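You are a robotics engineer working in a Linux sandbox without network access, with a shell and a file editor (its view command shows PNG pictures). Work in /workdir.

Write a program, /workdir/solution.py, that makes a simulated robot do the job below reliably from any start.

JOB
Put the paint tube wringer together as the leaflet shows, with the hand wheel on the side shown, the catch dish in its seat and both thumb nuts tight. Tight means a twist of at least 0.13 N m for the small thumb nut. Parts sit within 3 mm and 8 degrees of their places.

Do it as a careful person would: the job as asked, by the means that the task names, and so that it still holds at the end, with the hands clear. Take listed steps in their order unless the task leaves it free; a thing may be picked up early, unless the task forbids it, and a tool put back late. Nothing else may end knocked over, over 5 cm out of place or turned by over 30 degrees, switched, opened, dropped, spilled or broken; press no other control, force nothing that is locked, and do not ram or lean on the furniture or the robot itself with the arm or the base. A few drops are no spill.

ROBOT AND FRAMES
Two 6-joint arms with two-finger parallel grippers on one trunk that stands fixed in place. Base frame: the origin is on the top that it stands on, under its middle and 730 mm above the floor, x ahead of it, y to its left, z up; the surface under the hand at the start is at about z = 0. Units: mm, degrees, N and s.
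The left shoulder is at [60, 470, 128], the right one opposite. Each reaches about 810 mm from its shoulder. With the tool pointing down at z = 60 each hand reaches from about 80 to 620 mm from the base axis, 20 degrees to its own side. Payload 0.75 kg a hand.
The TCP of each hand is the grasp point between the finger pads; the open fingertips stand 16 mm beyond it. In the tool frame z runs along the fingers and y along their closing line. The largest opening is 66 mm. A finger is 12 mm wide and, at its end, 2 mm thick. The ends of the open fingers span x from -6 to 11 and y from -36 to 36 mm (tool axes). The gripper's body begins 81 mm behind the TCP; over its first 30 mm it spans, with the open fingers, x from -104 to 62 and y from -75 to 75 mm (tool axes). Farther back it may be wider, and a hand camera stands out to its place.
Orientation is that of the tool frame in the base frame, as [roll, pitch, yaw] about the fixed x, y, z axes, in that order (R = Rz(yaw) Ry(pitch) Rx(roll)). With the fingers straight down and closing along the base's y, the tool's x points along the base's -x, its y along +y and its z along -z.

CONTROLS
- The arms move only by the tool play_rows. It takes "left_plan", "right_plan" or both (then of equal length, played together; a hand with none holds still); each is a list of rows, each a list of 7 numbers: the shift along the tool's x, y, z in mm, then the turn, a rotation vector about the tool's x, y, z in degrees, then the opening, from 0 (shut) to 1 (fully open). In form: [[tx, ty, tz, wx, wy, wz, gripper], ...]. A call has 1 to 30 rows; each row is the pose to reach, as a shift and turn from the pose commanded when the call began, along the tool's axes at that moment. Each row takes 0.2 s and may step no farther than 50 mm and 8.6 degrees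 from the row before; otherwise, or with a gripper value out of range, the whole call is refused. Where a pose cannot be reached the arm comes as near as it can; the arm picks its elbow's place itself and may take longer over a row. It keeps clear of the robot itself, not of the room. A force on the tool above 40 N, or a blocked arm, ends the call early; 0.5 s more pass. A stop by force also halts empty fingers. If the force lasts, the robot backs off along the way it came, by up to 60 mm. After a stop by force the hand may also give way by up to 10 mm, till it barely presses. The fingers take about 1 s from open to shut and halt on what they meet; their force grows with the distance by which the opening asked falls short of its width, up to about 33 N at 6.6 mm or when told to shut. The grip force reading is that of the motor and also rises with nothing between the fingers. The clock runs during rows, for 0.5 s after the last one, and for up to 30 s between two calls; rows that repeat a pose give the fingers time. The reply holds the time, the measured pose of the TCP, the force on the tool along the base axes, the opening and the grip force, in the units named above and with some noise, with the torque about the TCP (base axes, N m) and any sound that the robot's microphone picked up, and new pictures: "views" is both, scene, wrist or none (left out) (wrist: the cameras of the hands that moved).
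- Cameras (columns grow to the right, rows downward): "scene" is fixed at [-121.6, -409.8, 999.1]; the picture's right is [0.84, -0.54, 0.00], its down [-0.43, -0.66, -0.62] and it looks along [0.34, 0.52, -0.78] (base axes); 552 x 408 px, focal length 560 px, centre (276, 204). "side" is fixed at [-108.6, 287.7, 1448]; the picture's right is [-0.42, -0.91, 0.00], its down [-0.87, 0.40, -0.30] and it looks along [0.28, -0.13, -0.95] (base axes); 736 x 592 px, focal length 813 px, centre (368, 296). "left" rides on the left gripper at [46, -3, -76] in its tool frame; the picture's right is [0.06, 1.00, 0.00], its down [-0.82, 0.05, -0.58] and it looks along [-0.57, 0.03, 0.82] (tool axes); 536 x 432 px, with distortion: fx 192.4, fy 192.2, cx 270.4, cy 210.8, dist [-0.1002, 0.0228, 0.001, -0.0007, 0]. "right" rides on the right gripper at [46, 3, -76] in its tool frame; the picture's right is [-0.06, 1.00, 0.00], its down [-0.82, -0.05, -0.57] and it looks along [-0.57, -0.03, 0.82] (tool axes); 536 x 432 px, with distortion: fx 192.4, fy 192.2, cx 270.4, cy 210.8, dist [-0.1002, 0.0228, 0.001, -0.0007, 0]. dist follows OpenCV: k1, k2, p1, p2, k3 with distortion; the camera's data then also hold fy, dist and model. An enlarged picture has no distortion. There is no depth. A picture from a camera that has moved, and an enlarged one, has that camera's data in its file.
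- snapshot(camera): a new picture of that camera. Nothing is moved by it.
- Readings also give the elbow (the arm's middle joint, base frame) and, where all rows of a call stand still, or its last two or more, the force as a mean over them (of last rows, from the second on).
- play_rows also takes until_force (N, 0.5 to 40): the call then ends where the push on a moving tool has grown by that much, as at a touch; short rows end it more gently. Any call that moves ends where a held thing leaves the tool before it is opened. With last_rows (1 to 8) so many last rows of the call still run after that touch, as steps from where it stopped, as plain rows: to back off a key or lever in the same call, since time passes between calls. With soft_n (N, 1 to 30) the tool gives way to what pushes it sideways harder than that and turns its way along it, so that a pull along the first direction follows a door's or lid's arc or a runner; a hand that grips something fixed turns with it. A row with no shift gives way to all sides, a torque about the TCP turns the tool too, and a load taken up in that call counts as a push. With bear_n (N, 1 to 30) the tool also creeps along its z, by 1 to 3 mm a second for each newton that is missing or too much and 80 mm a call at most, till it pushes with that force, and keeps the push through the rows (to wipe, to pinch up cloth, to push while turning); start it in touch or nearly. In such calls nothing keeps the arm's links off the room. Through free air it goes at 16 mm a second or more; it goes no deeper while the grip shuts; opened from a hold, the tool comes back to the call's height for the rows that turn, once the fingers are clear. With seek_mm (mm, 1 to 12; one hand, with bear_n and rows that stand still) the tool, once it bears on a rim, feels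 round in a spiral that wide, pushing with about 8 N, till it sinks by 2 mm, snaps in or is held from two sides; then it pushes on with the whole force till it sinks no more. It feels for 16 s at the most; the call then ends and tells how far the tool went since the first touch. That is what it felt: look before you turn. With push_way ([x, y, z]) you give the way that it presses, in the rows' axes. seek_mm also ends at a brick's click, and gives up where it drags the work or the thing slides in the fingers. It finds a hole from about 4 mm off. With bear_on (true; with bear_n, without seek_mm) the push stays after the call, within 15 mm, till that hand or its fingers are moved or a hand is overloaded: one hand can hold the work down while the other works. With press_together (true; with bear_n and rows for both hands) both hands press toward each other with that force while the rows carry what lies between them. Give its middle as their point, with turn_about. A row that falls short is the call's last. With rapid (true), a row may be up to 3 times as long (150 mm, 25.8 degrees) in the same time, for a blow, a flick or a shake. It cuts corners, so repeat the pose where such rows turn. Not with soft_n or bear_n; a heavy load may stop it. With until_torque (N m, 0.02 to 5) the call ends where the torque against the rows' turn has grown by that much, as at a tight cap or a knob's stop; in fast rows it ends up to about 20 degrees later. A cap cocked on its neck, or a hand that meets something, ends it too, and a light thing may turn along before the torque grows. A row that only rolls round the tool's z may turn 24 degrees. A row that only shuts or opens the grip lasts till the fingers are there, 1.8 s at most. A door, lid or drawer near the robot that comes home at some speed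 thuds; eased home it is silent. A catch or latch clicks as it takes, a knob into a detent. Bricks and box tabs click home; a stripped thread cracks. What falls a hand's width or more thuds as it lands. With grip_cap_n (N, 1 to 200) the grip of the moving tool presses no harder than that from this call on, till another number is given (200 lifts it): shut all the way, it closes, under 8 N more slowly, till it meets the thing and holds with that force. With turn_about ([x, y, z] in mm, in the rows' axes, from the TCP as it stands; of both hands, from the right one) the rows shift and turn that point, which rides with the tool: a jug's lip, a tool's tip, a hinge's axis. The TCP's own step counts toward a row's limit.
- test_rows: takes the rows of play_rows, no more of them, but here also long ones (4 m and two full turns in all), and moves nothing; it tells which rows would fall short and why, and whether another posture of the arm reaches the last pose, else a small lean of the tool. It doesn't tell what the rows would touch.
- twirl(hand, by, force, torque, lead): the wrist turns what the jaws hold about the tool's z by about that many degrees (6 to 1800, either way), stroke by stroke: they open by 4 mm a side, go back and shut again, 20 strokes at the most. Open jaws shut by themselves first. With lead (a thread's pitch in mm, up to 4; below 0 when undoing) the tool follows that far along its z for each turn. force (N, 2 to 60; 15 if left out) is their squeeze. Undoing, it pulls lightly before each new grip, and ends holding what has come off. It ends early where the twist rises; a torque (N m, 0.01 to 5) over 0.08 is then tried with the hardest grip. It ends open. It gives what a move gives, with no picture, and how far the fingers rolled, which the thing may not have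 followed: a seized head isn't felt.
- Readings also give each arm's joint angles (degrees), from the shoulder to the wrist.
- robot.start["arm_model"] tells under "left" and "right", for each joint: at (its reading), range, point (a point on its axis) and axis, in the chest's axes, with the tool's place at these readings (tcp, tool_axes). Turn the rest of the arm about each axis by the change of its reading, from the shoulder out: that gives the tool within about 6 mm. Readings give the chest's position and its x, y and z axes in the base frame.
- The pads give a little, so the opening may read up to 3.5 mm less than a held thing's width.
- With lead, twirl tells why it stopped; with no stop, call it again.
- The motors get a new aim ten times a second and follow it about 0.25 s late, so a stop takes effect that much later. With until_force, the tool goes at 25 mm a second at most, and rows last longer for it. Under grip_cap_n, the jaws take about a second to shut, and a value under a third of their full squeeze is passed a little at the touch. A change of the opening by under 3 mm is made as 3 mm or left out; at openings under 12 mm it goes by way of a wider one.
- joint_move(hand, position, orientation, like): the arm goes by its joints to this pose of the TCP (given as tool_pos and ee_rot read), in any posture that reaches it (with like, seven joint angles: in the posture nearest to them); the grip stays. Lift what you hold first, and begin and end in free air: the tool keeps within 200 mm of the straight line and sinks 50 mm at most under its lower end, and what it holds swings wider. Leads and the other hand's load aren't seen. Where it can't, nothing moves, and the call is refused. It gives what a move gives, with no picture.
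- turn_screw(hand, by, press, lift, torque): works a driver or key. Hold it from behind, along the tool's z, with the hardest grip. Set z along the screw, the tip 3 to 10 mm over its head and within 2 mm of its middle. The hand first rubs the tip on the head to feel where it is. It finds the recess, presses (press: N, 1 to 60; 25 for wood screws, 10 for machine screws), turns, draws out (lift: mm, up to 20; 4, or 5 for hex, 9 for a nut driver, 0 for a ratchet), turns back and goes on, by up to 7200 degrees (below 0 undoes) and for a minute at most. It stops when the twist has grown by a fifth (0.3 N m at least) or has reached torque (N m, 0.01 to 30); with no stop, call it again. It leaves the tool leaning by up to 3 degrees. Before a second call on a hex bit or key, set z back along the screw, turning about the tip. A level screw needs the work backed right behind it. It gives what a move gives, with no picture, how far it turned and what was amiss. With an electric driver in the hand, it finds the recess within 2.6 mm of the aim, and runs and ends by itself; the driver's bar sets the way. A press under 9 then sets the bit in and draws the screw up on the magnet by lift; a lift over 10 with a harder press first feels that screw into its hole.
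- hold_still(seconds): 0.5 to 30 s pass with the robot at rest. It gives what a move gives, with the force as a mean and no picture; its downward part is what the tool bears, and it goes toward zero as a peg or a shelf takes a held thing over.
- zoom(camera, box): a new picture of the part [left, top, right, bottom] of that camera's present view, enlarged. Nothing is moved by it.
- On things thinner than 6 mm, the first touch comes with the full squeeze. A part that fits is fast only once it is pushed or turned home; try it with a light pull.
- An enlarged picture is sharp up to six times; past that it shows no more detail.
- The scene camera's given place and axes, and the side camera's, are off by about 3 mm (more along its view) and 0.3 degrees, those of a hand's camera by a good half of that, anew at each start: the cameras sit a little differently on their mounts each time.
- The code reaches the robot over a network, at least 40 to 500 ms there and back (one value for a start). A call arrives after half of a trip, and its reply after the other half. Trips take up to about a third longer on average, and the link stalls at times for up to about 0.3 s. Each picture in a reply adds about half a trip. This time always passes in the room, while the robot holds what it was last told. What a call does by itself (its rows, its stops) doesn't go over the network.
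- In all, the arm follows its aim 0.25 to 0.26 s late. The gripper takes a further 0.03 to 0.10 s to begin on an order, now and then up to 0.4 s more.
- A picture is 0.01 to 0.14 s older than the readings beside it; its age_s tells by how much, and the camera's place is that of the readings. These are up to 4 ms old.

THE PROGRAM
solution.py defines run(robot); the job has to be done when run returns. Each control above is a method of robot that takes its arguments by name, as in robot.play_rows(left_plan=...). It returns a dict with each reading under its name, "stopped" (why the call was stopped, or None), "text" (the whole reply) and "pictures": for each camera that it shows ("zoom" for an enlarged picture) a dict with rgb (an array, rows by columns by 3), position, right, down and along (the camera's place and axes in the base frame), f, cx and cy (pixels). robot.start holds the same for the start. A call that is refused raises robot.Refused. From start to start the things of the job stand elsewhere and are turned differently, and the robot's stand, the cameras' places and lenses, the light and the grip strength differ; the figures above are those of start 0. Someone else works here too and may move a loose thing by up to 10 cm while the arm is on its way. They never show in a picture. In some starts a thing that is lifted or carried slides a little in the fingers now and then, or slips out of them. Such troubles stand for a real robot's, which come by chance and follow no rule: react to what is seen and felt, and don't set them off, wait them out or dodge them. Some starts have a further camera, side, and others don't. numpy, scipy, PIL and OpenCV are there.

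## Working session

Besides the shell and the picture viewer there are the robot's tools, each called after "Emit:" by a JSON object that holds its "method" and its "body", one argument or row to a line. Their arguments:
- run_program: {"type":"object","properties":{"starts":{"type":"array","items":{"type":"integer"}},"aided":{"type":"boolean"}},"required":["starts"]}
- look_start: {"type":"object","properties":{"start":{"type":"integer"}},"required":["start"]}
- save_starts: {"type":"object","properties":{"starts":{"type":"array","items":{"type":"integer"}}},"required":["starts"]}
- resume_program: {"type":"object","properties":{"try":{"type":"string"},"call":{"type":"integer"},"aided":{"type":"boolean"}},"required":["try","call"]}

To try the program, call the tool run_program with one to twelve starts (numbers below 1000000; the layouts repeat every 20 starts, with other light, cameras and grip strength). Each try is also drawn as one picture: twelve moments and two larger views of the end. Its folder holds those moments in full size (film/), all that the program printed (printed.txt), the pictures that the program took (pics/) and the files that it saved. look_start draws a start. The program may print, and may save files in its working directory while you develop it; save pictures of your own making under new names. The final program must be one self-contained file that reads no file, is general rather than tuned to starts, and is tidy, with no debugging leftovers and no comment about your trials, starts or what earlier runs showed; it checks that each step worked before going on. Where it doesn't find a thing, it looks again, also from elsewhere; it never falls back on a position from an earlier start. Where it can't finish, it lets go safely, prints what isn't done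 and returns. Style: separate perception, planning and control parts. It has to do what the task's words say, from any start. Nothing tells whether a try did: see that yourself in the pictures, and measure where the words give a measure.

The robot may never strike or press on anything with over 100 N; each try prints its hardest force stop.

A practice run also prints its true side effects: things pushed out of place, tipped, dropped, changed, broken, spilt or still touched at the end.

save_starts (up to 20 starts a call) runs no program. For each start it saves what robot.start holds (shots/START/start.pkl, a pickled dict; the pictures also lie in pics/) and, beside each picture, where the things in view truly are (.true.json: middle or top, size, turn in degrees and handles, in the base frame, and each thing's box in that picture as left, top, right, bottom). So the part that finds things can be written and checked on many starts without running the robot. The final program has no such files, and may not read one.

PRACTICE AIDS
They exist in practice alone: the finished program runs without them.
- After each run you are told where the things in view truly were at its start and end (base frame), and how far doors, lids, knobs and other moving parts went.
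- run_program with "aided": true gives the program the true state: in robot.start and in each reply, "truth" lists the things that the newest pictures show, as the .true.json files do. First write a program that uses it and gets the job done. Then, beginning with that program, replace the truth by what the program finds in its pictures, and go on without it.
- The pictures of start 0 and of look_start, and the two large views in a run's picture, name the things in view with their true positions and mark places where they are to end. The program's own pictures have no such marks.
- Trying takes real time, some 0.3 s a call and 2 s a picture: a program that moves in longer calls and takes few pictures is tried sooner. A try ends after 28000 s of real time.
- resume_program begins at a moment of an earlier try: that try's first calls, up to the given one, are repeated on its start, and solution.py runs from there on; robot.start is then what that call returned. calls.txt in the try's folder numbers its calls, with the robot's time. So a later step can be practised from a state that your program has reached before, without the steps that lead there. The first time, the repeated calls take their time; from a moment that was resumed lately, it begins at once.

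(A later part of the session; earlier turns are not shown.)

```bash
cd /workdir && cat src/00_head.py src/10_geom.py src/20_shape.py src/25_models.py
```

```text
"""Assembles the paint tube wringer with two light arms, guided by their cameras.

The file has five parts: geometry, models of the things, perception, control and planning.
Lengths are in mm. Poses are 4 x 4 matrices in the base frame unless their name says otherwise.
"""
import functools
import itertools

import cv2
import numpy as np
from scipy import ndimage
from scipy.optimize import least_squares
from scipy.spatial import ConvexHull
from scipy.spatial.transform import Rotation


# ======================================================================================
# Geometry
# ======================================================================================

X, Y, Z = np.eye(3)


def unit(v):
    v = np.asarray(v, float)
    return v / np.maximum(np.linalg.norm(v, axis=-1, keepdims=True), 1e-12)


def length(v):
    return float(np.linalg.norm(v))


def wrap(degrees, period=360.0):
    return (degrees + period / 2) % period - period / 2


def heading(v):
    return float(np.degrees(np.arctan2(v[1], v[0])))


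def flat(v):
    return np.array([v[0], v[1], 0.0])


def grid(*ranges):
    return np.stack(np.meshgrid(*ranges, indexing="ij"), axis=-1).reshape(-1, len(ranges))


def angle_between(a, b):
    return float(np.degrees(np.arccos(np.clip(unit(a) @ unit(b), -1, 1))))


def exp_rot(w):
    return cv2.Rodrigues(np.array(w, float))[0]


def log_rot(rot):
    return Rotation.from_matrix(rot).as_rotvec()


def turn(axis, degrees):
    return exp_rot(unit(axis) * np.radians(degrees))


def swing(a, b):
    """The smallest rotation that takes direction a to direction b."""
    axis = np.cross(a, b)
    return turn(axis if length(axis) > 1e-9 else np.cross(a, (0.3, 0.5, 0.7)), angle_between(a, b))


def pose(rot=None, at=(0, 0, 0)):
    out = np.eye(4)
    if rot is not None:
        out[:3, :3] = rot
    out[:3, 3] = at
    return out


def inverse(p):
    return pose(p[:3, :3].T, -p[:3, :3].T @ p[:3, 3])


def carry(p, points):
    return np.asarray(points, float) @ p[:3, :3].T + p[:3, 3]


def shifted(p, by):
    return pose(p[:3, :3], p[:3, 3] + by)


def turned(p, rot, about=None):
    """Pose p after a rotation about a point, by default its own origin."""
    about = p[:3, 3] if about is None else about
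    return pose(rot @ p[:3, :3], about + rot @ (p[:3, 3] - about))


def nudged(p, twist):
    return pose(exp_rot(twist[3:]) @ p[:3, :3], p[:3, 3] + twist[:3])


def twist_between(a, b):
    """Shift and rotation vector (radians) that take pose a to pose b."""
    return np.r_[b[:3, 3] - a[:3, 3], log_rot(b[:3, :3] @ a[:3, :3].T)]


def gap(a, b):
    """Distance and angle (degrees) between two poses."""
    twist = twist_between(a, b)
    return length(twist[:3]), float(np.degrees(length(twist[3:])))


def spread(mm, degrees):
    """Standard deviations of a twist."""
    return np.r_[np.ones(3) * mm, np.ones(3) * np.radians(degrees)]


# ======================================================================================
# Models of the things
# ======================================================================================

class Shape:
    """A rigid body made of convex solids, with sample points on the edges that a camera sees."""

    def __init__(self, spacing=2.0):
        self.spacing = spacing
        self.corners = []                 # per solid: its corner points
        self.planes = []                  # per solid: outward planes, n . x + d <= 0 inside
        self.paints = []                  # per solid: the name of its colour
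        self.rods = []                    # round solids, whose outline depends on the view
        self.samples = np.zeros((0, 9))   # point, tangent and outward direction

    def solid(self, corners, paint=None):
        corners = np.asarray(corners, float)
        self.corners.append(corners)
        self.planes.append(np.unique(ConvexHull(corners).equations.round(6), axis=0))
        self.paints.append(paint)

    def _fractions(self, size):
        count = max(1, int(round(size / self.spacing + 0.13)))
        return ((np.arange(count) + 0.5) / count)[:, None]

    def _add(self, points, tangents, outward):
        rows = np.hstack(np.broadcast_arrays(points, unit(tangents), unit(outward)))
        self.samples = np.vstack([self.samples, rows])

    def line(self, a, b, outward):
        a, b = np.asarray(a, float), np.asarray(b, float)
        self._add(a + self._fractions(length(b - a)) * (b - a), b - a, outward)

    def prism(self, outline, sweep, paint, edges=True):
        """A convex outline swept along a vector."""
        outline, sweep = np.asarray(outline, float), np.asarray(sweep, float)
        self.solid(np.vstack([outline, outline + sweep]), paint)
        following = np.roll(outline, -1, axis=0)
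        sides = unit(np.cross(following - outline, sweep))
        sides *= np.sign(np.sum(sides * (outline - outline.mean(0)), axis=1))[:, None]
        for i in range(len(outline) if edges else 0):
            self.line(outline[i], following[i], sides[i] - unit(sweep))
            self.line(outline[i] + sweep, following[i] + sweep, sides[i] + unit(sweep))
            self.line(outline[i], outline[i] + sweep, sides[i] + sides[i - 1])

    def box(self, xs, ys, zs, paint=None, edges=True):
        outline = [(xs[i], ys[j], zs[0]) for i, j in ((0, 0), (1, 0), (1, 1), (0, 1))]
        self.prism(outline, (zs[1] - zs[0]) * Z, paint, edges)

    @staticmethod
    def _spokes(axis, fractions):
        first = unit(np.cross(axis, Y if abs(axis[1]) < 0.9 else X))
        return np.cos(2 * np.pi * fractions) * first + np.sin(2 * np.pi * fractions) * np.cross(axis, first)

    def circle(self, centre, facing, radius, hollow=False):
        spokes = self._spokes(facing, self._fractions(max(2 * np.pi * radius, 16 * self.spacing)))
        self._add(centre + radius * spokes, np.cross(facing, spokes), facing + (-spokes if hollow else spokes))

    def rod(self, a, b, radius, paint, bevels=(0.0, 0.0)):
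        """A cylinder from a to b. A bevel of None leaves the edge of that end out."""
        a, b = np.asarray(a, float), np.asarray(b, float)
        axis = unit(b - a)
        spokes = self._spokes(axis, np.arange(16)[:, None] / 16)
        rings, ends = [], []
        for end, facing, bevel in ((a, -axis, bevels[0]), (b, axis, bevels[1])):
            ends.append(end - (bevel or 0) * facing)
            rings.append(ends[-1] + radius * spokes)
            if bevel:
                rings.append(end + (radius - bevel) * spokes)
            if bevel is not None:
                self.circle(end, facing, radius - bevel)
        self.solid(np.vstack(rings), paint)
        self.rods.append((ends[0] + self._fractions(length(b - a)) * (ends[1] - ends[0]), axis, radius))

    def weld(self):
        """Drops the edge samples that lie where two solids join."""
        points, tangents, outward = np.hsplit(self.samples, 3)
        across = np.cross(tangents, outward)
        buried = [self.contains(points + 0.05 * outward + side * 0.2 * across) for side in (-1, 1)]
        seam = (buried[0] | buried[1]) & ~self.contains(points + 0.1 * outward)
        self.samples = self.samples[~seam & ~(buried[0] & buried[1])]

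    def finish(self):
        self.hull = np.vstack(self.corners)
        self.hull = self.hull[ConvexHull(self.hull).vertices]
        self.middle = (self.hull.min(0) + self.hull.max(0)) / 2
        self.radius = float(np.linalg.norm(self.hull - self.middle, axis=1).max())
        self.balls = [(c.mean(0), np.linalg.norm(c - c.mean(0), axis=1).max()) for c in self.corners]
        return self

    def filling(self):
        """Points all through the body, a few mm apart."""
        sides = zip(self.hull.min(0), self.hull.max(0))
        points = grid(*[np.linspace(low, high, 2 * int((high - low) / 14) + 3) for low, high in sides])
        return np.vstack([points[self.clearance(points) < 1], self.hull])

    def clearance(self, points):
        """For each point, about its distance from the body; negative inside."""
        return np.min([(points @ p[:, :3].T + p[:, 3]).max(1) for p in self.planes], axis=0)

    def contains(self, points):
        return self.clearance(points) < 0

    def hides(self, points, eye):
        """Which points lie behind the body as seen from the eye, all in the body's frame."""
        hidden = np.zeros(len(points), bool)
        rays = points - eye
        ways = unit(rays)
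        for planes, (centre, radius) in zip(self.planes, self.balls):
            near = (centre - eye) @ (centre - eye) - (ways @ (centre - eye)) ** 2 < radius ** 2
            near = np.flatnonzero(near & ~hidden)
            if len(near):
                height = planes[:, :3] @ eye + planes[:, 3]
                slope = rays[near] @ planes[:, :3].T
                slope[np.abs(slope) < 1e-9] = 1e-9
                meet = -height / slope
                enter = np.where(slope < 0, meet, 0).max(1)
                leave = np.where(slope > 0, meet, 1).min(1)
                hidden[near] = np.maximum(enter, 0) < np.minimum(leave, 1)
        return hidden

    def edges(self, eye):
        """All edge samples for an eye in the body's frame, hidden ones included."""
        rows = [self.samples]
        for middles, axis, radius in self.rods:
            offset = eye - middles[0] - ((eye - middles[0]) @ axis) * axis
            lean = min(radius / max(length(offset), 1e-6), 1.0)
            for side in (-1, 1):
                normal = lean * unit(offset) + side * np.sqrt(1 - lean ** 2) * np.cross(axis, unit(offset))
                rows.append(np.hstack(np.broadcast_arrays(middles + radius * normal, axis, normal)))
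        return np.vstack(rows)

    def seen_edges(self, eye):
        rows = self.edges(eye)
        return rows[~self.hides(rows[:, :3] + 0.12 * rows[:, 6:], eye)]


# The frame's origin lies on the board between the posts. The rollers run along its y and the
# dish lies towards its -x. The origins of the rollers are their middles, those of the other
# parts the middles of their undersides.
BOARD_TOP = 12.0
BOARD_XS, BOARD_YS = (-160, 120), (-430, 430)
POST_TOP, STUD_TOP, BRIDGE_TOP = 66.0, 88.0, 74.0
STUDS = ((16, 45), (-16, -45))
SEAT = np.array([-57.1, 0, 9.8])
FINGERTIP = 16.0


def frame_shape():
    shape = Shape(3.0)
    shape.box((-87.7, 35.9), (-52.7, 52.7), (0, SEAT[2]), "green")
    post = ((4.6, SEAT[2]), (23.9, SEAT[2]), (23.9, 63.8), (22.1, POST_TOP), (6.5, POST_TOP), (4.6, 62.9))
    for x, y in STUDS:
        shape.box((-4.6, 4.6), (y - 5.9, y + 5.9), (SEAT[2], 17.9), "green")
        for side in (-1, 1):
            shape.prism([(side * across, y - 5.9, z) for across, z in post], 11.8 * Y, "green")
        shape.rod((x, y, POST_TOP), (x, y, STUD_TOP - 1.9), 2.95, "steel", (0, 1.0))
    shape.weld()
    shape.circle(SEAT, Z, 25.15, hollow=True)
    return shape.finish()


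def roller_shape(with_wheel):
    shape = Shape(2.0)
    shape.rod(-38 * Y, 38 * Y, 9.9, "steel", (1.7, 1.7))
    shape.rod(38 * Y, 53 * Y, 4, "steel", (None, 0.3))
    if with_wheel:
        shape.rod(-38 * Y, -56.2 * Y, 4, "steel", (None, None))
        shape.rod(-56.2 * Y, -71 * Y, 15.5, "red", (2.0, 2.0))
    else:
        shape.rod(-38 * Y, -53 * Y, 4, "steel", (None, 0.3))
    return shape.finish()


def block_shape():
    shape = Shape(1.2)
    web = ((2.2, 0), (4.1, 1.8), (4.1, 19.4), (-4.1, 19.4), (-4.1, 1.8), (-2.2, 0))
    flange = ((8.0, 7.2), (10.7, 7.2), (10.7, 19.4), (6.65, 19.4), (6.65, 9.2))
    shape.prism([(x, -6.65, z) for x, z in web], 13.3 * Y, "brass")
    for side in (-1, 1):
        shape.prism([(-10, side * y, z) for y, z in flange], 20 * X, "brass")
    shape.weld()
    return shape.finish()


def bridge_shape():
    shape = Shape(2.0)
    shape.box((-24, 24), (-55, 55), (0, 8), "steel")
    for x, y in STUDS:
        shape.circle(np.array([x, y, 8.0]), Z, 3.75, hollow=True)
        shape.circle(np.array([x, y, 0.0]), -Z, 3.75, hollow=True)
    return shape.finish()


def nut_shape():
    shape = Shape(1.2)
    shape.rod(4 * Z, 14 * Z, 12.8, "brass", (0, 0.3))
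    shape.rod(0 * Z, 4 * Z, 5.7, "brass", (0, None))
    shape.circle(14 * Z, Z, 3.35, hollow=True)
    shape.circle(0 * Z, -Z, 3.35, hollow=True)
    return shape.finish()


def dish_shape():
    shape = Shape(2.0)
    shape.rod(0 * Z, 18 * Z, 24, "white", (1.8, 0.2))
    shape.circle(18 * Z, Z, 20.7, hollow=True)
    return shape.finish()


def board_shape():
    """The board with the wooden rests that are fixed on it, in the frame's axes."""
    shape = Shape(10.0)
    shape.box(BOARD_XS, BOARD_YS, (-BOARD_TOP, 0))
    for x, y in itertools.product((25, -65), (160, 250)):
        shape.box((x - 8, x + 8), (y - 4, y + 4), (0, 20), edges=False)
    for x in (22, 8, -53, -67):
        shape.box((x - 3, x + 3), (328, 342), (0, 7), edges=False)
    for y in (-165, -225):
        shape.box((5, 45), (y - 6, y + 6), (0, 10), edges=False)
    return shape.finish()


# A finger's cross sections: tool z, least and greatest x, inner face and outer face from the jaw.
FINGER = ((16, -2.5, 9.5, 0, 3), (0, -8, 13, 1.2, 11), (-25, -18, 21, 4, 21), (-48, -26, 33, 6, 26), (-81, -26, 33, 6, 28))


def finger_screens(opening):
    """The two fingers, a little larger than they are, as things that hide others."""
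    shape = Shape()
    for side, pair in itertools.product((-1, 1), zip(FINGER, FINGER[1:])):
        shape.solid([(x, side * (opening / 2 + y), z) for z, x0, x1, y0, y1 in pair
                     for x in (x0, x1) for y in (y0 - 0.7, y1 + 2)])
    return shape.finish()


def finger_outlines(opening):
    """The edges of the fingertips that the hand's own camera sees."""
    shape = Shape(0.8)
    for side in (-1, 1):
        near, far = (np.array([x, side * (opening / 2 - 0.15), 15.0]) for x in (8.4, -1.0))
        outer = near + side * 3.96 * Y
        shape.line(0.9 * near + 0.1 * far, 0.1 * near + 0.9 * far, Z)
        for corner, way in ((far, (-0.384, side * 0.11, -1)), (outer, (0.19, side * 0.467, -1))):
            shape.line(corner + 2 * np.array(way), corner + 20 * np.array(way), Z)
    shape.box((-1, 1), (-1, 1), (39, 41), edges=False)
    return shape.finish()


@functools.lru_cache(maxsize=64)
def hand_points(opening):
    """Points on the fingertips, on the rest of the fingers and on the gripper's body."""
    fingers = []
    for z in (16, 12, 8, 3, -3, -10, -18, -28, -38, -48, -62):
        x0, x1, y0, y1 = (np.interp(-z, -np.array(FINGER)[:, 0], column) for column in np.array(FINGER).T[1:])
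        ys = opening / 2 + np.linspace(y0, y1, 2 if z > 5 else 3)
        fingers.append(grid(np.linspace(min(x0, -6), max(x1, 11), 5), np.r_[ys, -ys], [z]))
    fingers = np.vstack(fingers)
    body = np.vstack([grid(np.linspace(-35, 35, 5), np.linspace(-75, 75, 9), [-81, -125]),
                      grid(np.linspace(-110, -50, 4), [-28, 0, 28], [-81, -135]),
                      grid([45, 64], [-24, 0, 24], [-72, -125]),
                      grid([-35, 0, 35], [-35, 0, 35], [-170, -225])])
    return fingers[fingers[:, 2] > -5], fingers[fingers[:, 2] <= -5], body


class Grasp:
    """Where the tool stands in a part's frame when it holds it."""

    def __init__(self, tool, width, cost):
        self.tool, self.width, self.cost = tool, width, cost


def grasps_round(closing, width, spots, depths, pad_x=2.5, most=180):
    """Grasps that close along one axis of a part, from all sides of that axis.

    A spot is a point between the pads with its cost, a depth how far the fingertips pass it.
    """
    grasps = []
    for pitch, sign, (spot, cost) in itertools.product(np.arange(-172.5, 181, 7.5), (-1, 1), spots):
        approach = turn(closing, pitch) @ -Z
        rot = np.column_stack([np.cross(sign * closing, approach), sign * closing, approach])
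        for rank, depth in enumerate(depths if abs(pitch) <= most else ()):
            tool = pose(rot, spot - rot @ (pad_x, 0, FINGERTIP - depth))
            grasps.append(Grasp(tool, width, cost + 6 * rank))
    return grasps


class Kind:
    """A kind of part: its shape, the turns that leave it the same, how it can lie and be held."""

    def __init__(self, name, shape, grasps, ups, axis=None, flip=None):
        self.name, self.shape, self.grasps, self.axis = name, shape, grasps, axis
        self.tools = np.array([grasp.tool for grasp in grasps])
        self.rests = [turn(X, 180) if up[2] < -0.5 else swing(up, Z) for up in ups]
        self.flips = [pose()] + ([] if flip is None else [pose(turn(flip, 180))])
        spins = [pose()] if axis is None else [pose(turn(axis, a)) for a in np.arange(0, 360, 10)]
        self.twins = np.array([spin @ other for spin in spins for other in self.flips])

    def levelled(self, where):
        """The same pose with a lying roller's z turned upward."""
        if self.axis is not Y:
            return where
        along = where[:3, 1]
        across = unit(np.cross(along, Z))
        return pose(np.column_stack([across, along, np.cross(across, along)]), where[:3, 3])

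    def nearest_twin(self, where, other):
        """Of the poses that look like where, the one nearest to the other pose."""
        twins = [where @ flip for flip in self.flips]
        if self.axis is not None:
            axis = other[:3, :3] @ self.axis
            twins = [pose(swing(axis, twin[:3, :3] @ self.axis) @ other[:3, :3], twin[:3, 3]) for twin in twins]
        return min(twins, key=lambda twin: gap(twin, other)[1])

    def miss(self, where, other):
        """Distance of the middles and angle between two poses of this part."""
        twin = self.nearest_twin(where, other)
        return length(self.middle(twin) - self.middle(other)), gap(twin, other)[1]

    def middle(self, where):
        return carry(where, self.shape.middle)


def roller_grasps(balance):
    spots = [((balance + y) * Y, abs(y)) for y in (0, 10, -10, 20, -20)]
    return grasps_round(X, 20.0, spots, (7.0, 5.0), most=38)


FRAME, BOARD = frame_shape(), board_shape()
WHEEL_ROLLER = Kind("hand wheel roller", roller_shape(True), roller_grasps(-3), [Z], axis=Y)
PLAIN_ROLLER = Kind("plain roller", roller_shape(False), roller_grasps(0), [Z], axis=Y, flip=Z)
BLOCK = Kind("bearing block", block_shape(),
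             grasps_round(Y, 21.4, [(14.5 * Z, 0)], (4.5,))
             + grasps_round(X, 20.0, [(13.3 * Z + y * Y, 25) for y in (-8.7, 8.7)], (4.0,)),
             [Z, X, Y, -Z], flip=Z)
BRIDGE = Kind("bridge bar", bridge_shape(), grasps_round(X, 48.0, [(4 * Z, 0)], (6.0, 2.0), most=46), [Z], flip=Z)
NUT = Kind("thumb nut", nut_shape(), grasps_round(X, 25.8, [(9 * Z, 0)], (6.0, 3.5), pad_x=0.5), [Z, -Z, X], axis=Z)
DISH = Kind("catch dish", dish_shape(), grasps_round(X, 48.0, [(12 * Z, 0)], (4.5, 2.5)), [Z, -Z], axis=Z)
```

```bash
cd /workdir && cat src/30_view.py src/40_eyes.py src/50_kin.py
```

```text
# ======================================================================================
# Perception: pictures, and fitting a model's edges to them
# ======================================================================================

class View:
    """A picture without distortion, the pose of its camera and what stands in its way."""

    def __init__(self, picture):
        self.rgb = np.ascontiguousarray(picture["rgb"], dtype=np.uint8)
        self.f = float(picture["f"])
        self.centre = np.array([picture["cx"], picture["cy"]], float) - 0.5
        axes = np.column_stack([picture["right"], picture["down"], picture["along"]])
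        self.pose = pose(Rotation.from_matrix(axes).as_matrix(), picture["position"])
        self.size = np.array(self.rgb.shape[1::-1])
        self.screens = []      # (shape, pose) of bodies that may hide others
        self.mask = None       # pixels that show the robot itself
        self.tone = cv2.GaussianBlur(np.sqrt(self.rgb.astype(np.float32) + 8) * 16, (0, 0), 0.8)
        self.memo = {}

    @property
    def eye(self):
        return self.pose[:3, 3]

    def local(self, points):
        return (np.asarray(points, float) - self.eye) @ self.pose[:3, :3]

    def project(self, points):
        local = self.local(points)
        return self.centre + self.f * local[..., :2] / np.maximum(local[..., 2:], 1.0)

    def scale(self, point):
        """Pixels per mm at a point."""
        return self.f / max(self.local(point)[2], 1.0)

    def ray(self, pixels):
        xy = (np.asarray(pixels, float) - self.centre) / self.f
        return np.concatenate([xy, np.ones_like(xy[..., :1])], axis=-1) @ self.pose[:3, :3].T

    def on_level(self, pixels, z):
        """Where the rays of these pixels meet the height z."""
        rays = self.ray(pixels)
        return self.eye + rays * (z - self.eye[2]) / np.minimum(rays[..., 2:], -1e-3)

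    def shows(self, points, margin=3):
        """Which points fall on the picture and are not hidden."""
        pixels = self.project(points)
        good = np.all((pixels > margin) & (pixels < self.size - 1 - margin), axis=-1) & (self.local(points)[:, 2] > 15)
        if self.mask is not None:
            column, row = np.round(pixels[good]).astype(int).T
            good[good] = ~self.mask[row, column]
        for shape, where in self.screens:
            back = inverse(where)
            good[good] = ~shape.hides(carry(back, points[good]), carry(back, self.eye))
        return good

    def normals(self, points, tangents):
        """Picture directions across the edges, and how much of each edge's length is seen."""
        local, along = self.local(points), tangents @ self.pose[:3, :3]
        run = along[..., :2] - local[..., :2] / local[..., 2:] * along[..., 2:]
        return unit(run[..., ::-1] * [1, -1]), np.linalg.norm(run, axis=-1)

    def model_edges(self, shape, where):
        """Points and tangents of a shape's edges as far as this view shows them."""
        rows = shape.seen_edges(carry(inverse(where), self.eye))
        points, tangents = carry(where, rows[:, :3]), rows[:, 3:6] @ where[:3, :3].T
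        good = self.shows(points + 0.3 * rows[:, 6:] @ where[:3, :3].T)
        good[good] = self.normals(points[good], tangents[good])[1] > 0.3
        return points[good], tangents[good]

    def edges_across(self, pixels, normals, reach, count=5):
        """Offsets and weights of the clearest picture edges along each normal."""
        steps = np.arange(-reach - 2, reach + 3)
        along = normals[:, ::-1] * [1, -1]
        grid = (pixels[:, None, None] + steps[None, None, :, None] * normals[:, None, None]
                + np.array([-2.5, 0, 2.5])[None, :, None, None] * along[:, None, None])
        grid = grid.reshape(len(pixels), -1, 2).astype(np.float32)
        strips = cv2.remap(self.tone, grid, None, cv2.INTER_LINEAR, borderMode=cv2.BORDER_REPLICATE)
        strips = strips.reshape(len(pixels), 3, -1, 3)
        profile = strips.mean(1)
        slope = np.linalg.norm(profile[:, 2:] - profile[:, :-2], axis=2) / 2
        askew = np.linalg.norm(strips[:, 2, 2:-2] - strips[:, 0, 2:-2], axis=2) / 5
        before, here, after = slope[:, :-2], slope[:, 1:-1], slope[:, 2:]
        peaks = np.where((here >= before) & (here > after) & (here > 1.6 * askew), here, 0)
        best = np.argsort(-peaks, axis=1)[:, :count]
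        before, here, after, peaks = (np.take_along_axis(a, best, 1) for a in (before, here, after, peaks))
        fine = np.clip(0.5 * (before - after) / np.minimum(before - 2 * here + after, -1e-6), -0.5, 0.5)
        clear = np.maximum(peaks - 1.5, 0)
        return best - reach + fine, clear / (clear + 3.0)


class Fit:
    """A fitted pose, the share of its edges that the pictures confirm, and how well they fix it."""

    def __init__(self, where, support=0.0, count=0, information=None):
        self.pose = where
        self.support = support
        self.count = count
        self.information = np.eye(6) * 1e-6 if information is None else information

    def doubt(self, point):
        """Standard deviation of the place of a point that rides with the body."""
        lever = np.hstack([np.eye(3), np.cross(np.eye(3), point - self.pose[:3, 3]).T])
        return float(np.sqrt(np.trace(lever @ np.linalg.inv(self.information) @ lever.T)))


class EdgeMatch:
    """The edge samples of a shape in one view, each with the picture edges that may belong to it."""

    def __init__(self, view, shape, where, reach):
        points, tangents = view.model_edges(shape, where)
        self.view, self.reach, self.count = view, reach, len(points)
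        self.points = carry(inverse(where), points)
        self.pixels = view.project(points)
        self.normals = view.normals(points, tangents)[0]
        if self.count:
            self.offsets, self.weights = view.edges_across(self.pixels, self.normals, reach)

    def misses(self, where):
        moved = np.sum((self.view.project(carry(where, self.points)) - self.pixels) * self.normals, axis=1)
        return self.offsets - moved[:, None]

    def equations(self, where, blur):
        """Rows, right sides and weights for a twist that brings the samples onto the edges."""
        misses = self.misses(where)
        likely = self.weights * np.exp(-0.5 * (misses / blur) ** 2)
        total = likely.sum(1)
        points = carry(where, self.points)
        local = self.view.local(points)
        pull = np.column_stack([self.normals, -np.sum(self.normals * local[:, :2], axis=1) / local[:, 2]])
        pull = (pull * self.view.f / local[:, 2:]) @ self.view.pose[:3, :3].T
        rows = np.hstack([pull, np.cross(points - where[:3, 3], pull)])
        return rows, (likely * misses).sum(1) / (total + 1e-9), total / (total + 0.15)

    def confirmed(self, where):
        slack = max(1.2, 0.22 * self.view.scale(where[:3, 3]))
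        return (np.minimum(2.5 * self.weights, 1) * np.exp(-0.5 * (self.misses(where) / slack) ** 2)).max(1)


def fit_shape(shape, start, views, sigma, reach_mm=3.0, prior=None):
    """Moves a shape from a start pose till its edges lie on those of the pictures."""
    prior = start if prior is None else prior
    stiffness = np.diag(1 / sigma ** 2) if np.ndim(sigma) == 1 else np.linalg.inv(sigma)
    where, matches, information = start, [], stiffness
    for share in (1.0, 0.5, 0.25, 0.0):
        reaches = [int(np.clip(share * reach_mm * v.scale(carry(where, shape.middle)), 4, 45)) for v in views]
        matches = [EdgeMatch(view, shape, where, reach) for view, reach in zip(views, reaches)]
        matches = [m for m in matches if m.count >= 6]
        if not matches:
            return Fit(start)
        for narrowing in (0.5, 0.4, 0.3, 0.25, 0.25):
            information, push = stiffness.copy(), stiffness @ twist_between(where, prior)
            for match in matches:
                blur = narrowing * match.reach
                rows, misses, weights = match.equations(where, blur)
                weights = weights / (1.5 + 0.5 * blur) ** 2
                information += rows.T @ (rows * weights[:, None])
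                push += rows.T @ (weights * misses)
            where = nudged(where, np.linalg.solve(information, push))
    confirmed = np.concatenate([m.confirmed(where) for m in matches])
    return Fit(where, float(confirmed.mean()), len(confirmed), information)


def edge_field(view, shrink):
    """For eight edge directions, how near each pixel of the shrunk picture is to such an edge."""
    if ("edges", shrink) not in view.memo:
        small = cv2.resize(view.tone, None, fx=1 / shrink, fy=1 / shrink, interpolation=cv2.INTER_AREA)
        gx, gy = (cv2.Sobel(small, cv2.CV_32F, dx, 1 - dx, scale=1 / 8) for dx in (1, 0))
        xx, yy, xy = (gx * gx).sum(2), (gy * gy).sum(2), (gx * gy).sum(2)
        clear = np.maximum(np.sqrt(xx + yy) - 2.0, 0)
        strength, way = clear / (clear + 5.0), 0.5 * np.arctan2(2 * xy, xx - yy)
        layers = [strength * np.cos(way - k * np.pi / 8).astype(np.float32) ** 12 for k in range(8)]
        view.memo["edges", shrink] = np.stack([cv2.GaussianBlur(layer, (0, 0), 0.8) for layer in layers])
    return view.memo["edges", shrink]


def slide_edges(shape, start, view, reach_mm, grain_mm=1.0):
    """The best shift of a shape across the line of sight: its score and the shifted pose."""
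    points, tangents = view.model_edges(shape, start)
    if len(points) < 8:
        return 0.0, start
    keep = np.linspace(0, len(points) - 1, min(len(points), 160)).astype(int)
    points, tangents = points[keep], tangents[keep]
    scale = view.scale(points.mean(0))
    shrink = int(np.clip(round(grain_mm * scale), 1, 8))
    field = edge_field(view, shrink)
    reach = int(np.ceil(reach_mm * scale / shrink))
    normals = view.normals(points, tangents)[0]
    layers = np.round(np.arctan2(normals[:, 1], normals[:, 0]) * 8 / np.pi).astype(int) % 8
    cells = np.round((view.project(points) + 0.5) / shrink - 0.5).astype(int)
    scores = np.zeros((2 * reach + 1, 2 * reach + 1), np.float32)
    for layer, (column, row) in zip(layers, cells):
        top, left = max(reach - row, 0), max(reach - column, 0)
        patch = field[layer, row - reach + top:row + reach + 1, column - reach + left:column + reach + 1]
        scores[top:top + patch.shape[0], left:left + patch.shape[1]] += patch
    row, column = np.unravel_index(scores.argmax(), scores.shape)
    move = view.pose[:3, :2] @ (np.array([column, row]) - reach) * shrink / scale
    return float(scores.max()) / len(points), shifted(start, move)



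class Camera:
    """Takes enlarged pictures of places, with the camera's pose as well as it is known."""

    def __init__(self, robot, name, arm=None):
        self.robot, self.name, self.arm = robot, name, arm
        self.lens = robot.start["pictures"][name]
        self.size = np.array(self.lens["rgb"].shape[1::-1])
        self.fixed_pose = View(self.lens).pose

    @property
    def pose(self):
        return self.fixed_pose if self.arm is None else self.arm.camera

    def pixels(self, points):
        """Where points fall on the plain picture, with its distortion."""
        local = carry(inverse(self.pose), points)
        xy = np.clip(local[:, :2] / np.maximum(local[:, 2:], 1.0), -1.8, 1.8)
        k1, k2 = self.lens["dist"][:2] if "dist" in self.lens else (0, 0)
        squared = (xy ** 2).sum(1, keepdims=True)
        return (self.lens["cx"], self.lens["cy"]) + self.lens["f"] * xy * (1 + k1 * squared + k2 * squared ** 2)

    def look(self, points, margin_mm, screens=()):
        """An enlarged picture that holds these points with a margin around them."""
        cloud = (np.asarray(points, float).reshape(-1, 1, 3) + margin_mm * np.vstack([np.eye(3), -np.eye(3)]) @ self.pose[:3, :3].T)
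        pixels = np.clip(self.pixels(cloud.reshape(-1, 3)), 0, self.size)
        half = self.size / 2 * np.clip((np.ptp(pixels, axis=0) / self.size).max(), 1 / 6, 1)
        middle = np.clip((pixels.min(0) + pixels.max(0)) / 2, half, self.size - half)
        box = [int(round(x)) for x in (*(middle - half), *(middle + half))]
        view = View(self.robot.zoom(camera=self.name, box=box)["pictures"]["zoom"])
        view.pose = self.pose
        view.screens = list(screens)
        if self.arm is not None:
            view.screens.append((finger_screens(self.arm.opening), self.arm.tool))
        return view


def locate(shape, guess, view, sigma, reach_mm, turns=(0,), axis=Z, grain_mm=0.7):
    """The best fit of a shape near a guess, which may be off by reach_mm and by these turns."""
    middle = carry(guess, shape.middle)
    slides = [slide_edges(shape, turned(guess, turn(axis, angle), middle), view, reach_mm, grain_mm) for angle in turns]
    starts = [where for _, where in sorted(slides, key=lambda slide: -slide[0])[:3]] + [guess]
    fits = [fit_shape(shape, start, [view], sigma, 3.5 * grain_mm, guess) for start in starts]
    best = max(fits, key=lambda fit: fit.support)
    return fit_shape(shape, best.pose, [view], sigma, 1.5 * grain_mm, guess)

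# ======================================================================================
# Control
# ======================================================================================

class Setback(Exception):
    """A step did not work this time; it may be tried again."""


class Kinematics:
    """A six-joint arm with a ball wrist: waist, shoulder, elbow, forearm roll, wrist bend, tool roll."""

    LEAST = np.radians([-95, -27, 10, -110, 18, -170])     # the elbow stays off the walls behind the arms
    MOST = np.radians([95, 79, 160, 110, 122, 170])

    def __init__(self, model, chest):
        points = np.array(model["point"], float)
        self.shoulder = points[1] + np.round(chest)
        self.links = np.linalg.norm([points[3] - points[1], points[5] - points[3], model["tcp"] - points[5]], axis=1)

    def chain(self, q, stretch=0.0):
        """The joints' points and axes, and the tool's pose."""
        upper, fore, hand = self.links + stretch
        rot, at, points, axes = np.eye(3), self.shoulder, [], []
        for angle, axis, link in zip(q, (Z, Y, Y, Z, Y, Z), (0, upper, fore, 0, hand, 0)):
            points.append(at)
            axes.append(rot @ axis)
            rot = rot @ exp_rot(axis * angle)
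            at = at + link * rot[:, 2]
        return np.array(points), np.array(axes), pose(rot, at)

    def tool(self, q):
        return self.chain(q)[2]

    def jacobian(self, q):
        points, axes, tool = self.chain(q)
        return np.hstack([np.cross(axes, tool[:3, 3] - points), axes]).T

    def levers(self, q):
        """For each joint, the lever with which the hand's weight turns it forward."""
        points, axes, tool = self.chain(q)
        return np.sum(np.cross(0.4 * tool[:3, 3] + 0.6 * points[4] - points, -Z) * axes, axis=1)

    def _wrist(self, tools):
        return tools[..., :3, 3] - self.links[2] * tools[..., :3, 2] - self.shoulder

    def spare_reach(self, tools):
        return self.links[0] + self.links[1] - np.linalg.norm(self._wrist(tools), axis=-1)

    def joints(self, tools):
        """Joint angles, with the elbow up, for one tool pose or an array of them."""
        upper, fore, _ = self.links
        out = self._wrist(tools).reshape(-1, 3)
        waist = np.arctan2(out[:, 1], out[:, 0])
        elbow = np.arccos(np.clip(((out ** 2).sum(1) - upper ** 2 - fore ** 2) / (2 * upper * fore), -1, 1))
        shoulder = (np.arctan2(np.hypot(out[:, 0], out[:, 1]), out[:, 2])
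                    - np.arctan2(fore * np.sin(elbow), upper + fore * np.cos(elbow)))
        forearm = Rotation.from_euler("ZY", np.column_stack([waist, shoulder + elbow])).as_matrix()
        rest = forearm.transpose(0, 2, 1) @ tools.reshape(-1, 4, 4)[:, :3, :3]
        q = np.column_stack([waist, shoulder, elbow, np.arctan2(rest[:, 1, 2], rest[:, 0, 2]),
                             np.arccos(np.clip(rest[:, 2, 2], -1, 1)), np.arctan2(rest[:, 2, 1], -rest[:, 2, 0])])
        return q.reshape(tools.shape[:-2] + (6,))

    def reaches(self, tools, margin=0.0):
        """Whether the joints stay this many degrees inside their limits."""
        q, margin = self.joints(tools), np.radians(margin)
        return np.all((q >= self.LEAST + margin) & (q <= self.MOST - margin), axis=-1)


class Calibration:
    """Where a hand and its camera truly are, given what the motors read.

    The errors are the joints' zeros, the bending of three joints under the hand's weight, the
    place of the shoulder, the lengths of the links and the camera's mount. They are fitted to
    pictures of the wringer's frame.
    """

    DOUBT = np.r_[np.radians([2.5] * 6), np.radians([0.5 / 300, 0.5 / 300, 0.4 / 80]), [5.0] * 3,
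                  1.0, 1.0, 0.3, spread(0.35, 0.25)]

    def __init__(self, kinematics, mount):
        self.kinematics = kinematics
        self.first_mount = mount
        self.errors = np.zeros(len(self.DOUBT))
        self.sightings = []

    def tool(self, q, errors=None):
        errors = self.errors if errors is None else errors
        bent = q + errors[:6]
        bent[[1, 2, 4]] += errors[6:9] * self.kinematics.levers(q)[[1, 2, 4]]
        return shifted(self.kinematics.chain(bent, errors[12:15])[2], errors[9:12])

    def mount(self, errors=None):
        """The camera's pose in the tool's frame."""
        errors = self.errors if errors is None else errors
        return shifted(turned(self.first_mount, exp_rot(errors[18:]), FINGERTIP * Z), errors[15:18])

    def joints(self, tool):
        """The readings at which the tool truly has this pose."""
        wanted = self.kinematics.joints(shifted(tool, -self.errors[9:12]))
        q = wanted - self.errors[:6]
        for _ in range(2):
            q = q + wanted - self.kinematics.joints(shifted(self.tool(q), -self.errors[9:12]))
        return q

    def add(self, q, camera, fit, frame):
        """Takes in a fit of the frame that was made with the camera assumed at this pose."""
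        seen_from = frame @ inverse(fit.pose) @ camera
        lever = np.eye(6)
        lever[:3, 3:] = np.cross(np.eye(3), camera[:3, 3] - fit.pose[:3, 3]).T
        variance = 4 * lever @ np.linalg.inv(fit.information) @ lever.T + np.diag(spread(0.35, 0.1) ** 2)
        self.sightings.append((q, seen_from, np.linalg.inv(np.linalg.cholesky(variance))))
        self.errors = least_squares(self._misses, self.errors / self.DOUBT, loss="soft_l1", f_scale=2.5).x * self.DOUBT

    def _misses(self, scaled):
        errors = scaled * self.DOUBT
        return np.concatenate([scaled] + [weight @ twist_between(self.tool(q, errors) @ self.mount(errors), seen_from)
                                          for q, seen_from, weight in self.sightings])
```

```bash
cd /workdir && cat src/55_arm.py src/60_plan.py
```

```text
class Arm:
    """Moves one hand to true poses, making up for the sag and the friction of its soft joints."""

    WIDEST = 66.0
    SAG = np.radians([0, -0.0025, -0.002, -0.006, -0.006, 0])      # per mm of the weight's lever
    STICK = np.radians([0.27, 0.0, 0.36, 0.1, 0.08, 0.32])         # lead at which a joint breaks loose
    STICK_LOADED = np.radians([0, 0.0016, 0, 0, 0, 0])
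    STILL = np.radians([0.06, 0.08, 0.1, 0.1, 0.1, 0.2])           # smaller steps are not worth a lead

    def __init__(self, robot, side):
        self.robot, self.side = robot, side
        self.kinematics = Kinematics(robot.start["arm_model"][side], robot.start["chest position"])
        self.droop = np.zeros(6)      # learnt additions to the sag and to the lead
        self.drag = np.zeros(6)
        self.grip = 1.0
        self.command = None           # the pose last commanded; None where it is not known
        self.adrift = True
        self._note(robot.start)
        mount = inverse(self.reading) @ View(robot.start["pictures"][side]).pose
        self.calibration = Calibration(self.kinematics, mount)

    @property
    def tool(self):
        return self.calibration.tool(self.q)

    @property
    def camera(self):
        return self.tool @ self.calibration.mount()

    def reaches(self, tools, margin=4.0):
        return self.kinematics.reaches(pose(None, -self.calibration.errors[9:12]) @ tools, margin)

    def posture(self, tools):
        """The joints' true angles in degrees."""
        return np.degrees(self.kinematics.joints(pose(None, -self.calibration.errors[9:12]) @ tools))

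    def _note(self, reply):
        rot = Rotation.from_euler("xyz", reply[self.side + "_ee_rot"], degrees=True).as_matrix()
        self.reading = pose(rot, reply[self.side + "_tool_pos"])
        self.q = self.kinematics.joints(self.reading)
        self.opening = float(reply[self.side + "_opening"])

    def _aim(self, q, way=0.0):
        """The pose to command so that the joints come to q, moving the given way."""
        levers = self.kinematics.levers(q)
        lead = np.maximum(self.STICK + self.STICK_LOADED * np.abs(levers) + self.drag, 0)
        return self.kinematics.tool(q + self.SAG * levers + self.droop + way * lead)

    def _lose_command(self):
        self.command, self.adrift = self.reading, True

    def _play(self, aims, **options):
        """Commands these poses in turn, in as few calls as the limits of a row allow."""
        steps = []
        for before, aim in zip([self.command] + aims, aims):
            mm, degrees = gap(before, aim)
            count = int(max(mm / 40, degrees / 8.3)) + 1
            steps += [nudged(before, twist_between(before, aim) * (i + 1) / count) for i in range(count)]
        while steps:
            rows = []
            for step in steps[:30]:
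                move = twist_between(pose(), inverse(self.command) @ step)
                if length(move[3:]) > 2.9:
                    break
                rows.append([float(x) for x in (*move[:3], *np.degrees(move[3:]), self.grip)])
            reply = self.robot.play_rows(**{self.side + "_plan": rows}, **options)
            self.command, steps = steps[len(rows) - 1], steps[len(rows):]
            self._note(reply)
            if reply["stopped"]:
                self._lose_command()
                raise Setback(f"the {self.side} arm stopped: {reply['stopped']}")

    def _drive(self, joint_path, free):
        """Runs through joint angles. In free air it then eases off and learns from what it missed by."""
        way, aims = np.zeros(6), []
        for before, q in zip([self.q] + joint_path, joint_path):
            way = np.clip(way + (q - before) / self.STILL, -1, 1)
            aims.append(self._aim(q, way))
        self._play(aims + ([aims[-1]] * 2 + [self._aim(joint_path[-1])] if free else []))
        if free:
            short = np.clip(joint_path[-1] - self.q, -0.01, 0.01) * np.abs(way)
            self.droop = np.clip(self.droop + 0.5 * short, -0.03, 0.03)
            self.drag = np.clip(self.drag + 0.15 * short * way, -0.004, 0.006)

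    def swing_to(self, tool):
        """Goes by the joints through free air, which also sets the command anew."""
        aim = self._aim(self.calibration.joints(tool))
        angles = Rotation.from_matrix(aim[:3, :3]).as_euler("xyz", degrees=True)
        reply = self.robot.joint_move(hand=self.side, position=aim[:3, 3].tolist(), orientation=angles.tolist())
        self._note(reply)
        self.command, self.adrift = aim, False
        if reply["stopped"]:
            self._lose_command()

    def follow(self, tools, pace=25.0, free=True):
        """Goes along a path of tool poses, by at most pace mm a row, with a gentle start and end."""
        tools = [self.tool] + list(tools)
        joints = np.array([self.q] + [self.calibration.joints(tool) for tool in tools[1:]])
        efforts = np.array([gap(a, b) for a, b in zip(tools, tools[1:])]) / (pace, 7.5)
        done = np.r_[0, np.cumsum(efforts.max(1) + 1e-6)]
        count = int(np.ceil(done[-1] + min(2 * done[-1], 3)))
        speeds = np.minimum(np.minimum(np.arange(count), np.arange(count)[::-1]) + 1, 4)
        marks = done[-1] * np.cumsum(speeds) / speeds.sum()
        self._drive(list(np.column_stack([np.interp(marks, done, angles) for angles in joints.T])), free)

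    def glide(self, tool, pace=10.0, free=True):
        """Goes straight to a tool pose."""
        start = self.tool
        move = twist_between(start, tool)
        count = int(length(move[:3]) / 6) + 1
        self.follow([nudged(start, move * (i + 1) / count) for i in range(count)], pace, free)

    def settle(self, tool, mm=0.5, degrees=0.9, tries=10):
        """Brings the fingertips over their place to within mm; returns what they still miss by."""
        for attempt in range(tries + 1):
            here = self.tool
            miss = np.r_[carry(tool, FINGERTIP * Z) - carry(here, FINGERTIP * Z), twist_between(here, tool)[3:]]
            near = abs(miss[2]) < 2 * mm and np.degrees(length(miss[3:])) < degrees
            if attempt == tries or (near and length(miss[:2]) < mm * (1 + attempt / tries)):
                return length(miss[:2])
            if near and length(miss[:2]) < 1.5:
                self._flick(miss)
            else:
                self._drive([self.calibration.joints(tool)], free=True)

    def _flick(self, miss):
        """Takes up a small sideways miss with the wrist, whose joints stick the least."""
        effect = self.kinematics.jacobian(self.q)[[0, 1, 5], 3:] * [[1.08], [1.08], [100]]
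        wanted = miss[[0, 1, 5]] * [1, 1, 100]
        step = np.r_[0, 0, 0, np.linalg.solve(effect.T @ effect + 400 * np.eye(3), effect.T @ wanted)]
        q, way = self.q + step, np.clip(step / self.STILL, -1, 1)
        # Very small changes of the command are ignored, so the shoulder's play is run through first.
        self._play([self._aim(q, way - 0.7 * np.eye(6)[1]), self._aim(q, way)])
        self.droop[3:] += 0.5 * (q - self.q)[3:] * np.abs(way[3:])

    def open_to(self, mm):
        self.grip = float(np.clip(mm / self.WIDEST, 0, 1))
        self._play([self.command])

    def shut(self):
        self.grip = 0.0
        self._play([self.command] * 2)

    def roll(self, degrees, pace, **options):
        """Rolls the tool about its z by pace degrees a row; returns the reply."""
        count = int(np.ceil(abs(degrees) / pace))
        rows = [[0, 0, 0, 0, 0, float(degrees * (i + 1) / count), self.grip] for i in range(count)]
        reply = self.robot.play_rows(**{self.side + "_plan": rows + rows[-1:] * 3}, **options)
        self.command = self.command @ pose(turn(Z, degrees))
        self._note(reply)
        if reply["stopped"]:
            self._lose_command()
        return reply


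# ======================================================================================
# Planning
# ======================================================================================

class Terrain:
    """The height of whatever stands on each square millimetre of the table."""

    CORNER, SIZE = np.array([-150, -750]), np.array([1000, 1500])

    def __init__(self, bodies, under=None):
        self.height = np.zeros(self.SIZE, np.float32) if under is None else under.height.copy()
        self.widened = {0: self.height}
        for shape, where in bodies:
            for corners, planes in zip(shape.corners, shape.planes):
                self._stamp(carry(where, corners), planes @ inverse(where))

    def _stamp(self, corners, planes):
        low, high = self._cells(corners.min(0)), self._cells(corners.max(0)) + 1
        xs, ys = np.ogrid[low[0]:high[0], low[1]:high[1]]
        top, bottom = np.full(high - low, corners[:, 2].max()), np.full(high - low, corners[:, 2].min())
        for a, b, c, d in planes:
            level = -(a * (xs + self.CORNER[0]) + b * (ys + self.CORNER[1]) + d) / (c if abs(c) > 1e-6 else 1e-6)
            top, bottom = (np.minimum(top, level), bottom) if c >= -1e-6 else (top, np.maximum(bottom, level))
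        patch = self.height[low[0]:high[0], low[1]:high[1]]
        patch[:] = np.maximum(patch, np.where(top >= bottom, top, 0))

    def _cells(self, points):
        return np.clip(np.round(points[..., :2]).astype(int) - self.CORNER, 0, self.SIZE - 1)

    def under(self, points, within=0):
        """The greatest height within so many mm of each point."""
        if within not in self.widened:
            disc = cv2.getStructuringElement(cv2.MORPH_ELLIPSE, (2 * within + 1,) * 2)
            self.widened[within] = cv2.dilate(self.height, disc)
        cells = self._cells(np.asarray(points))
        return self.widened[within][cells[..., 0], cells[..., 1]]

    def headroom(self, poses, points, within):
        """For each pose, how far the lowest of these points stays above the terrain."""
        placed = points @ poses[:, :3, :3].transpose(0, 2, 1) + poses[:, None, :3, 3]
        return (placed[..., 2] - self.under(placed, within)).min(1)

    def hand_room(self, tools, opening, berths=(1, 3, 8)):
        """The same for a hand, with a berth each for its fingertips, its fingers and its body."""
        return np.min([self.headroom(tools, points, within) - above for points, within, above
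                       in zip(hand_points(round(opening)), berths, (1, 3, 8))], axis=0)


class Move:
    """One carry of a part: the arm, the grasp, and the part's poses before and after."""

    def __init__(self, cost, arm, grasp, opening, start, end):
        self.cost, self.arm, self.grasp, self.opening = cost, arm, grasp, opening
        self.start, self.end = start, end
        self.final = True

    @property
    def tool(self):
        return self.start @ self.grasp.tool


def way_out(tool):
    """The most upward direction in which open fingers leave what lies between them."""
    return unit(Z - tool[2, 1] * tool[:3, 1])


class Planner:
    """Chooses arm and grasp for a part, and a stop on the way where one carry will not do."""

    STANDOFF = 35.0      # height from which the hand looks at a part
    RELEASE = 7.0        # by so much the fingers open to let go

    def __init__(self, arms, terrain, kind):
        self.arms, self.terrain, self.kind = arms, terrain, kind
        self.widths = np.array([grasp.width for grasp in kind.grasps])

    def _ratings(self, arm, where, rise, gapes, lean=57):
        """For each grasp its least cost at this pose, with the twin pose and the gape that give it."""
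        twins = where @ self.kind.twins
        tools = (twins[:, None] @ self.kind.tools[None]).reshape(-1, 4, 4)
        widths = np.tile(self.widths, len(twins))
        tilt = np.degrees(np.arccos(np.clip(-tools[:, 2, 2], -1, 1)))
        cost, gape = np.full(len(tools), np.inf), np.zeros(len(tools))
        for width in np.unique(widths):
            some = np.flatnonzero((tilt < lean) & (widths == width))
            if len(some):
                some = some[arm.reaches(tools[some]) & arm.reaches(pose(None, rise * Z) @ tools[some])]
            if not len(some):
                continue
            angles = np.abs(arm.posture(tools[some]))
            strain = (0.3 * tilt[some] + 0.01 * tilt[some] ** 2 + 2.0 * np.maximum(42 - angles[:, 2], 0)
                      + 0.03 * angles[:, 5] + np.maximum(angles[:, 5] - 150, 0) + np.maximum(35 - angles[:, 4], 0))
            for rank, extra in enumerate(gapes):
                opening = min(width + extra, arm.WIDEST)
                tight = self.terrain.hand_room(tools[some], opening, (4, 7, 16)) < 0
                price = np.where(self.terrain.hand_room(tools[some], opening) < 0, np.inf, strain + 15 * tight + 8 * rank)
                gape[some] = np.where(price < cost[some], opening, gape[some])
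                cost[some] = np.minimum(price, cost[some])
        cost, gape = cost.reshape(len(twins), -1), gape.reshape(len(twins), -1)
        best = cost.argmin(0)
        return cost.min(0), twins[best], gape[best, np.arange(len(best))]

    def _taking(self, arm, where):
        return self._ratings(arm, where, self.STANDOFF, (16, 8))

    def _leaving(self, arm, where, rise, lean=57):
        return self._ratings(arm, where, rise, (self.RELEASE,), lean)

    def _best(self, takings, leavings):
        moves = []
        for arm in self.arms:
            (taking, starts, gapes), (leaving, ends, _) = takings[arm], leavings[arm]
            costs = taking + leaving + [grasp.cost for grasp in self.kind.grasps]
            i = costs.argmin()
            moves.append(Move(costs[i], arm, self.kind.grasps[i], gapes[i], starts[i], ends[i]))
        return min(moves, key=lambda move: move.cost)

    def _stops(self, start, goal):
        """Resting poses on free level ground: between the arms, and near where the part is."""
        room = int(self.kind.shape.radius) + 8
        spots = grid(np.arange(110, 460, 10.0), np.arange(-450, 460, 10.0), [0.0])
        spots[:, 2] = self.terrain.under(spots)
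        rim = [self.terrain.under(spots + turn(Z, a) @ (room * X)) for a in range(0, 360, 45)]
        level = (np.min(rim, axis=0) > spots[:, 2] - 1) & (spots[:, 2] < BOARD_TOP + 1)
        level &= self.terrain.under(spots, room) < spots[:, 2] + 1
        cramped = 60.0 * (self.terrain.under(spots, room + 20) > spots[:, 2] + 1) + 40.0 * (spots[:, 2] < 1)
        farther = np.max([np.linalg.norm((spots - arm.kinematics.shoulder)[:, :2], axis=1) for arm in self.arms], axis=0)
        detour = np.linalg.norm(spots - (goal[:3, 3] + start[:3, 3]) / 2, axis=1)
        for price in (farther, detour):
            spot = spots[np.where(level, price + cramped, np.inf).argmin()]
            for rank, rest in enumerate(self.kind.rests):
                round_ = self.kind.axis is not None and abs((rest @ self.kind.axis)[2]) > 0.9
                lowest = (self.kind.shape.hull @ rest[2]).min()
                for yaw in [0] if round_ else range(0, 360, 45):
                    yield rank, pose(turn(Z, yaw) @ rest, spot - lowest * Z)

    def next_move(self, start, goal, rise, lean):
        """The next carry towards the goal, which is entered from rise mm above."""
        takings = {arm: self._taking(arm, self.kind.levelled(start)) for arm in self.arms}
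        leavings = {arm: self._leaving(arm, goal, rise, lean) for arm in self.arms}
        best = self._best(takings, leavings)
        if best.cost < 75:
            return best
        for rank, stop in sorted(self._stops(start, goal), key=lambda entry: entry[0]):
            if rank and best.cost < 500:
                break
            first = self._best(takings, {arm: self._leaving(arm, stop, self.STANDOFF) for arm in self.arms})
            if first.cost + 50 < best.cost:
                second = self._best({arm: self._taking(arm, stop) for arm in self.arms}, leavings)
                first.cost += 50 + min(second.cost, 500 + 5 * angle_between(stop[:3, 2], Z))
                first.final = False
                best = min(best, first, key=lambda move: move.cost)
        if not np.isfinite(best.cost):
            raise Setback(f"no grasp reaches the {self.kind.name}")
        return best


def route(arm, end, terrain, load=None, headroom=25.0):
    """Tool poses from where the hand is to an end pose, just high enough to clear the terrain."""
    start = arm.tool
    rolls = np.radians([arm.posture(start)[5], arm.posture(end)[5]])
    lean = log_rot(swing(start[:3, 2], end[:3, 2]))
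    count = int(max(length(end[:3, 3] - start[:3, 3]) / 8, abs(np.diff(rolls)[0]) / 0.08, length(lean) / 0.05)) + 2
    shares = np.linspace(0, 1, count)
    outward = unit(flat((start[:3, 3] + end[:3, 3]) / 2 - arm.kinematics.shoulder))
    points = np.vstack(hand_points(round(arm.opening)) + (() if load is None else (load,)))
    margin = 0.0 if arm.reaches(start, 0.0) and arm.reaches(end, 0.0) else -6.0
    choices = []
    for bulge, room in itertools.product((0, -50, 50, -110, 110), (headroom, 8.0)):
        tools = np.array([pose(exp_rot(lean * s) @ start[:3, :3], (1 - s) * start[:3, 3] + s * end[:3, 3]
                               + bulge * np.sin(np.pi * s) * outward) for s in shares])
        spins = np.interp(shares, (0, 1), rolls) - np.radians(arm.posture(tools)[:, 5])
        tools = np.array([tool @ pose(exp_rot(spin * Z)) for tool, spin in zip(tools, spins)])
        free = terrain.headroom(tools, points, 8)
        away = [np.linalg.norm((tools - tools[i])[:, :3] @ (-100, 0, -80, 1), axis=1)
                + np.linalg.norm((tools - tools[i])[:, :3, 3], axis=1) for i in (0, -1)]
        wanted = np.min([np.full(count, room), max(free[0], 0) + 0.3 * away[0], max(free[-1], 0) + 0.3 * away[1]], axis=0)
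        lift = ndimage.maximum_filter1d(np.maximum(wanted - free, 0), 9)
        heights = tools[:, 2, 3] + lift
        tools[:, 2, 3] = np.minimum(np.maximum.accumulate(heights), np.maximum.accumulate(heights[::-1])[::-1])
        if arm.reaches(tools, margin).all():
            choices.append((lift.max() + 0.5 * abs(bulge) - 10 * room, list(tools) + [end]))
    if not choices:
        raise Setback(f"the {arm.side} arm has no free way")
    return min(choices, key=lambda choice: choice[0])[1]
```

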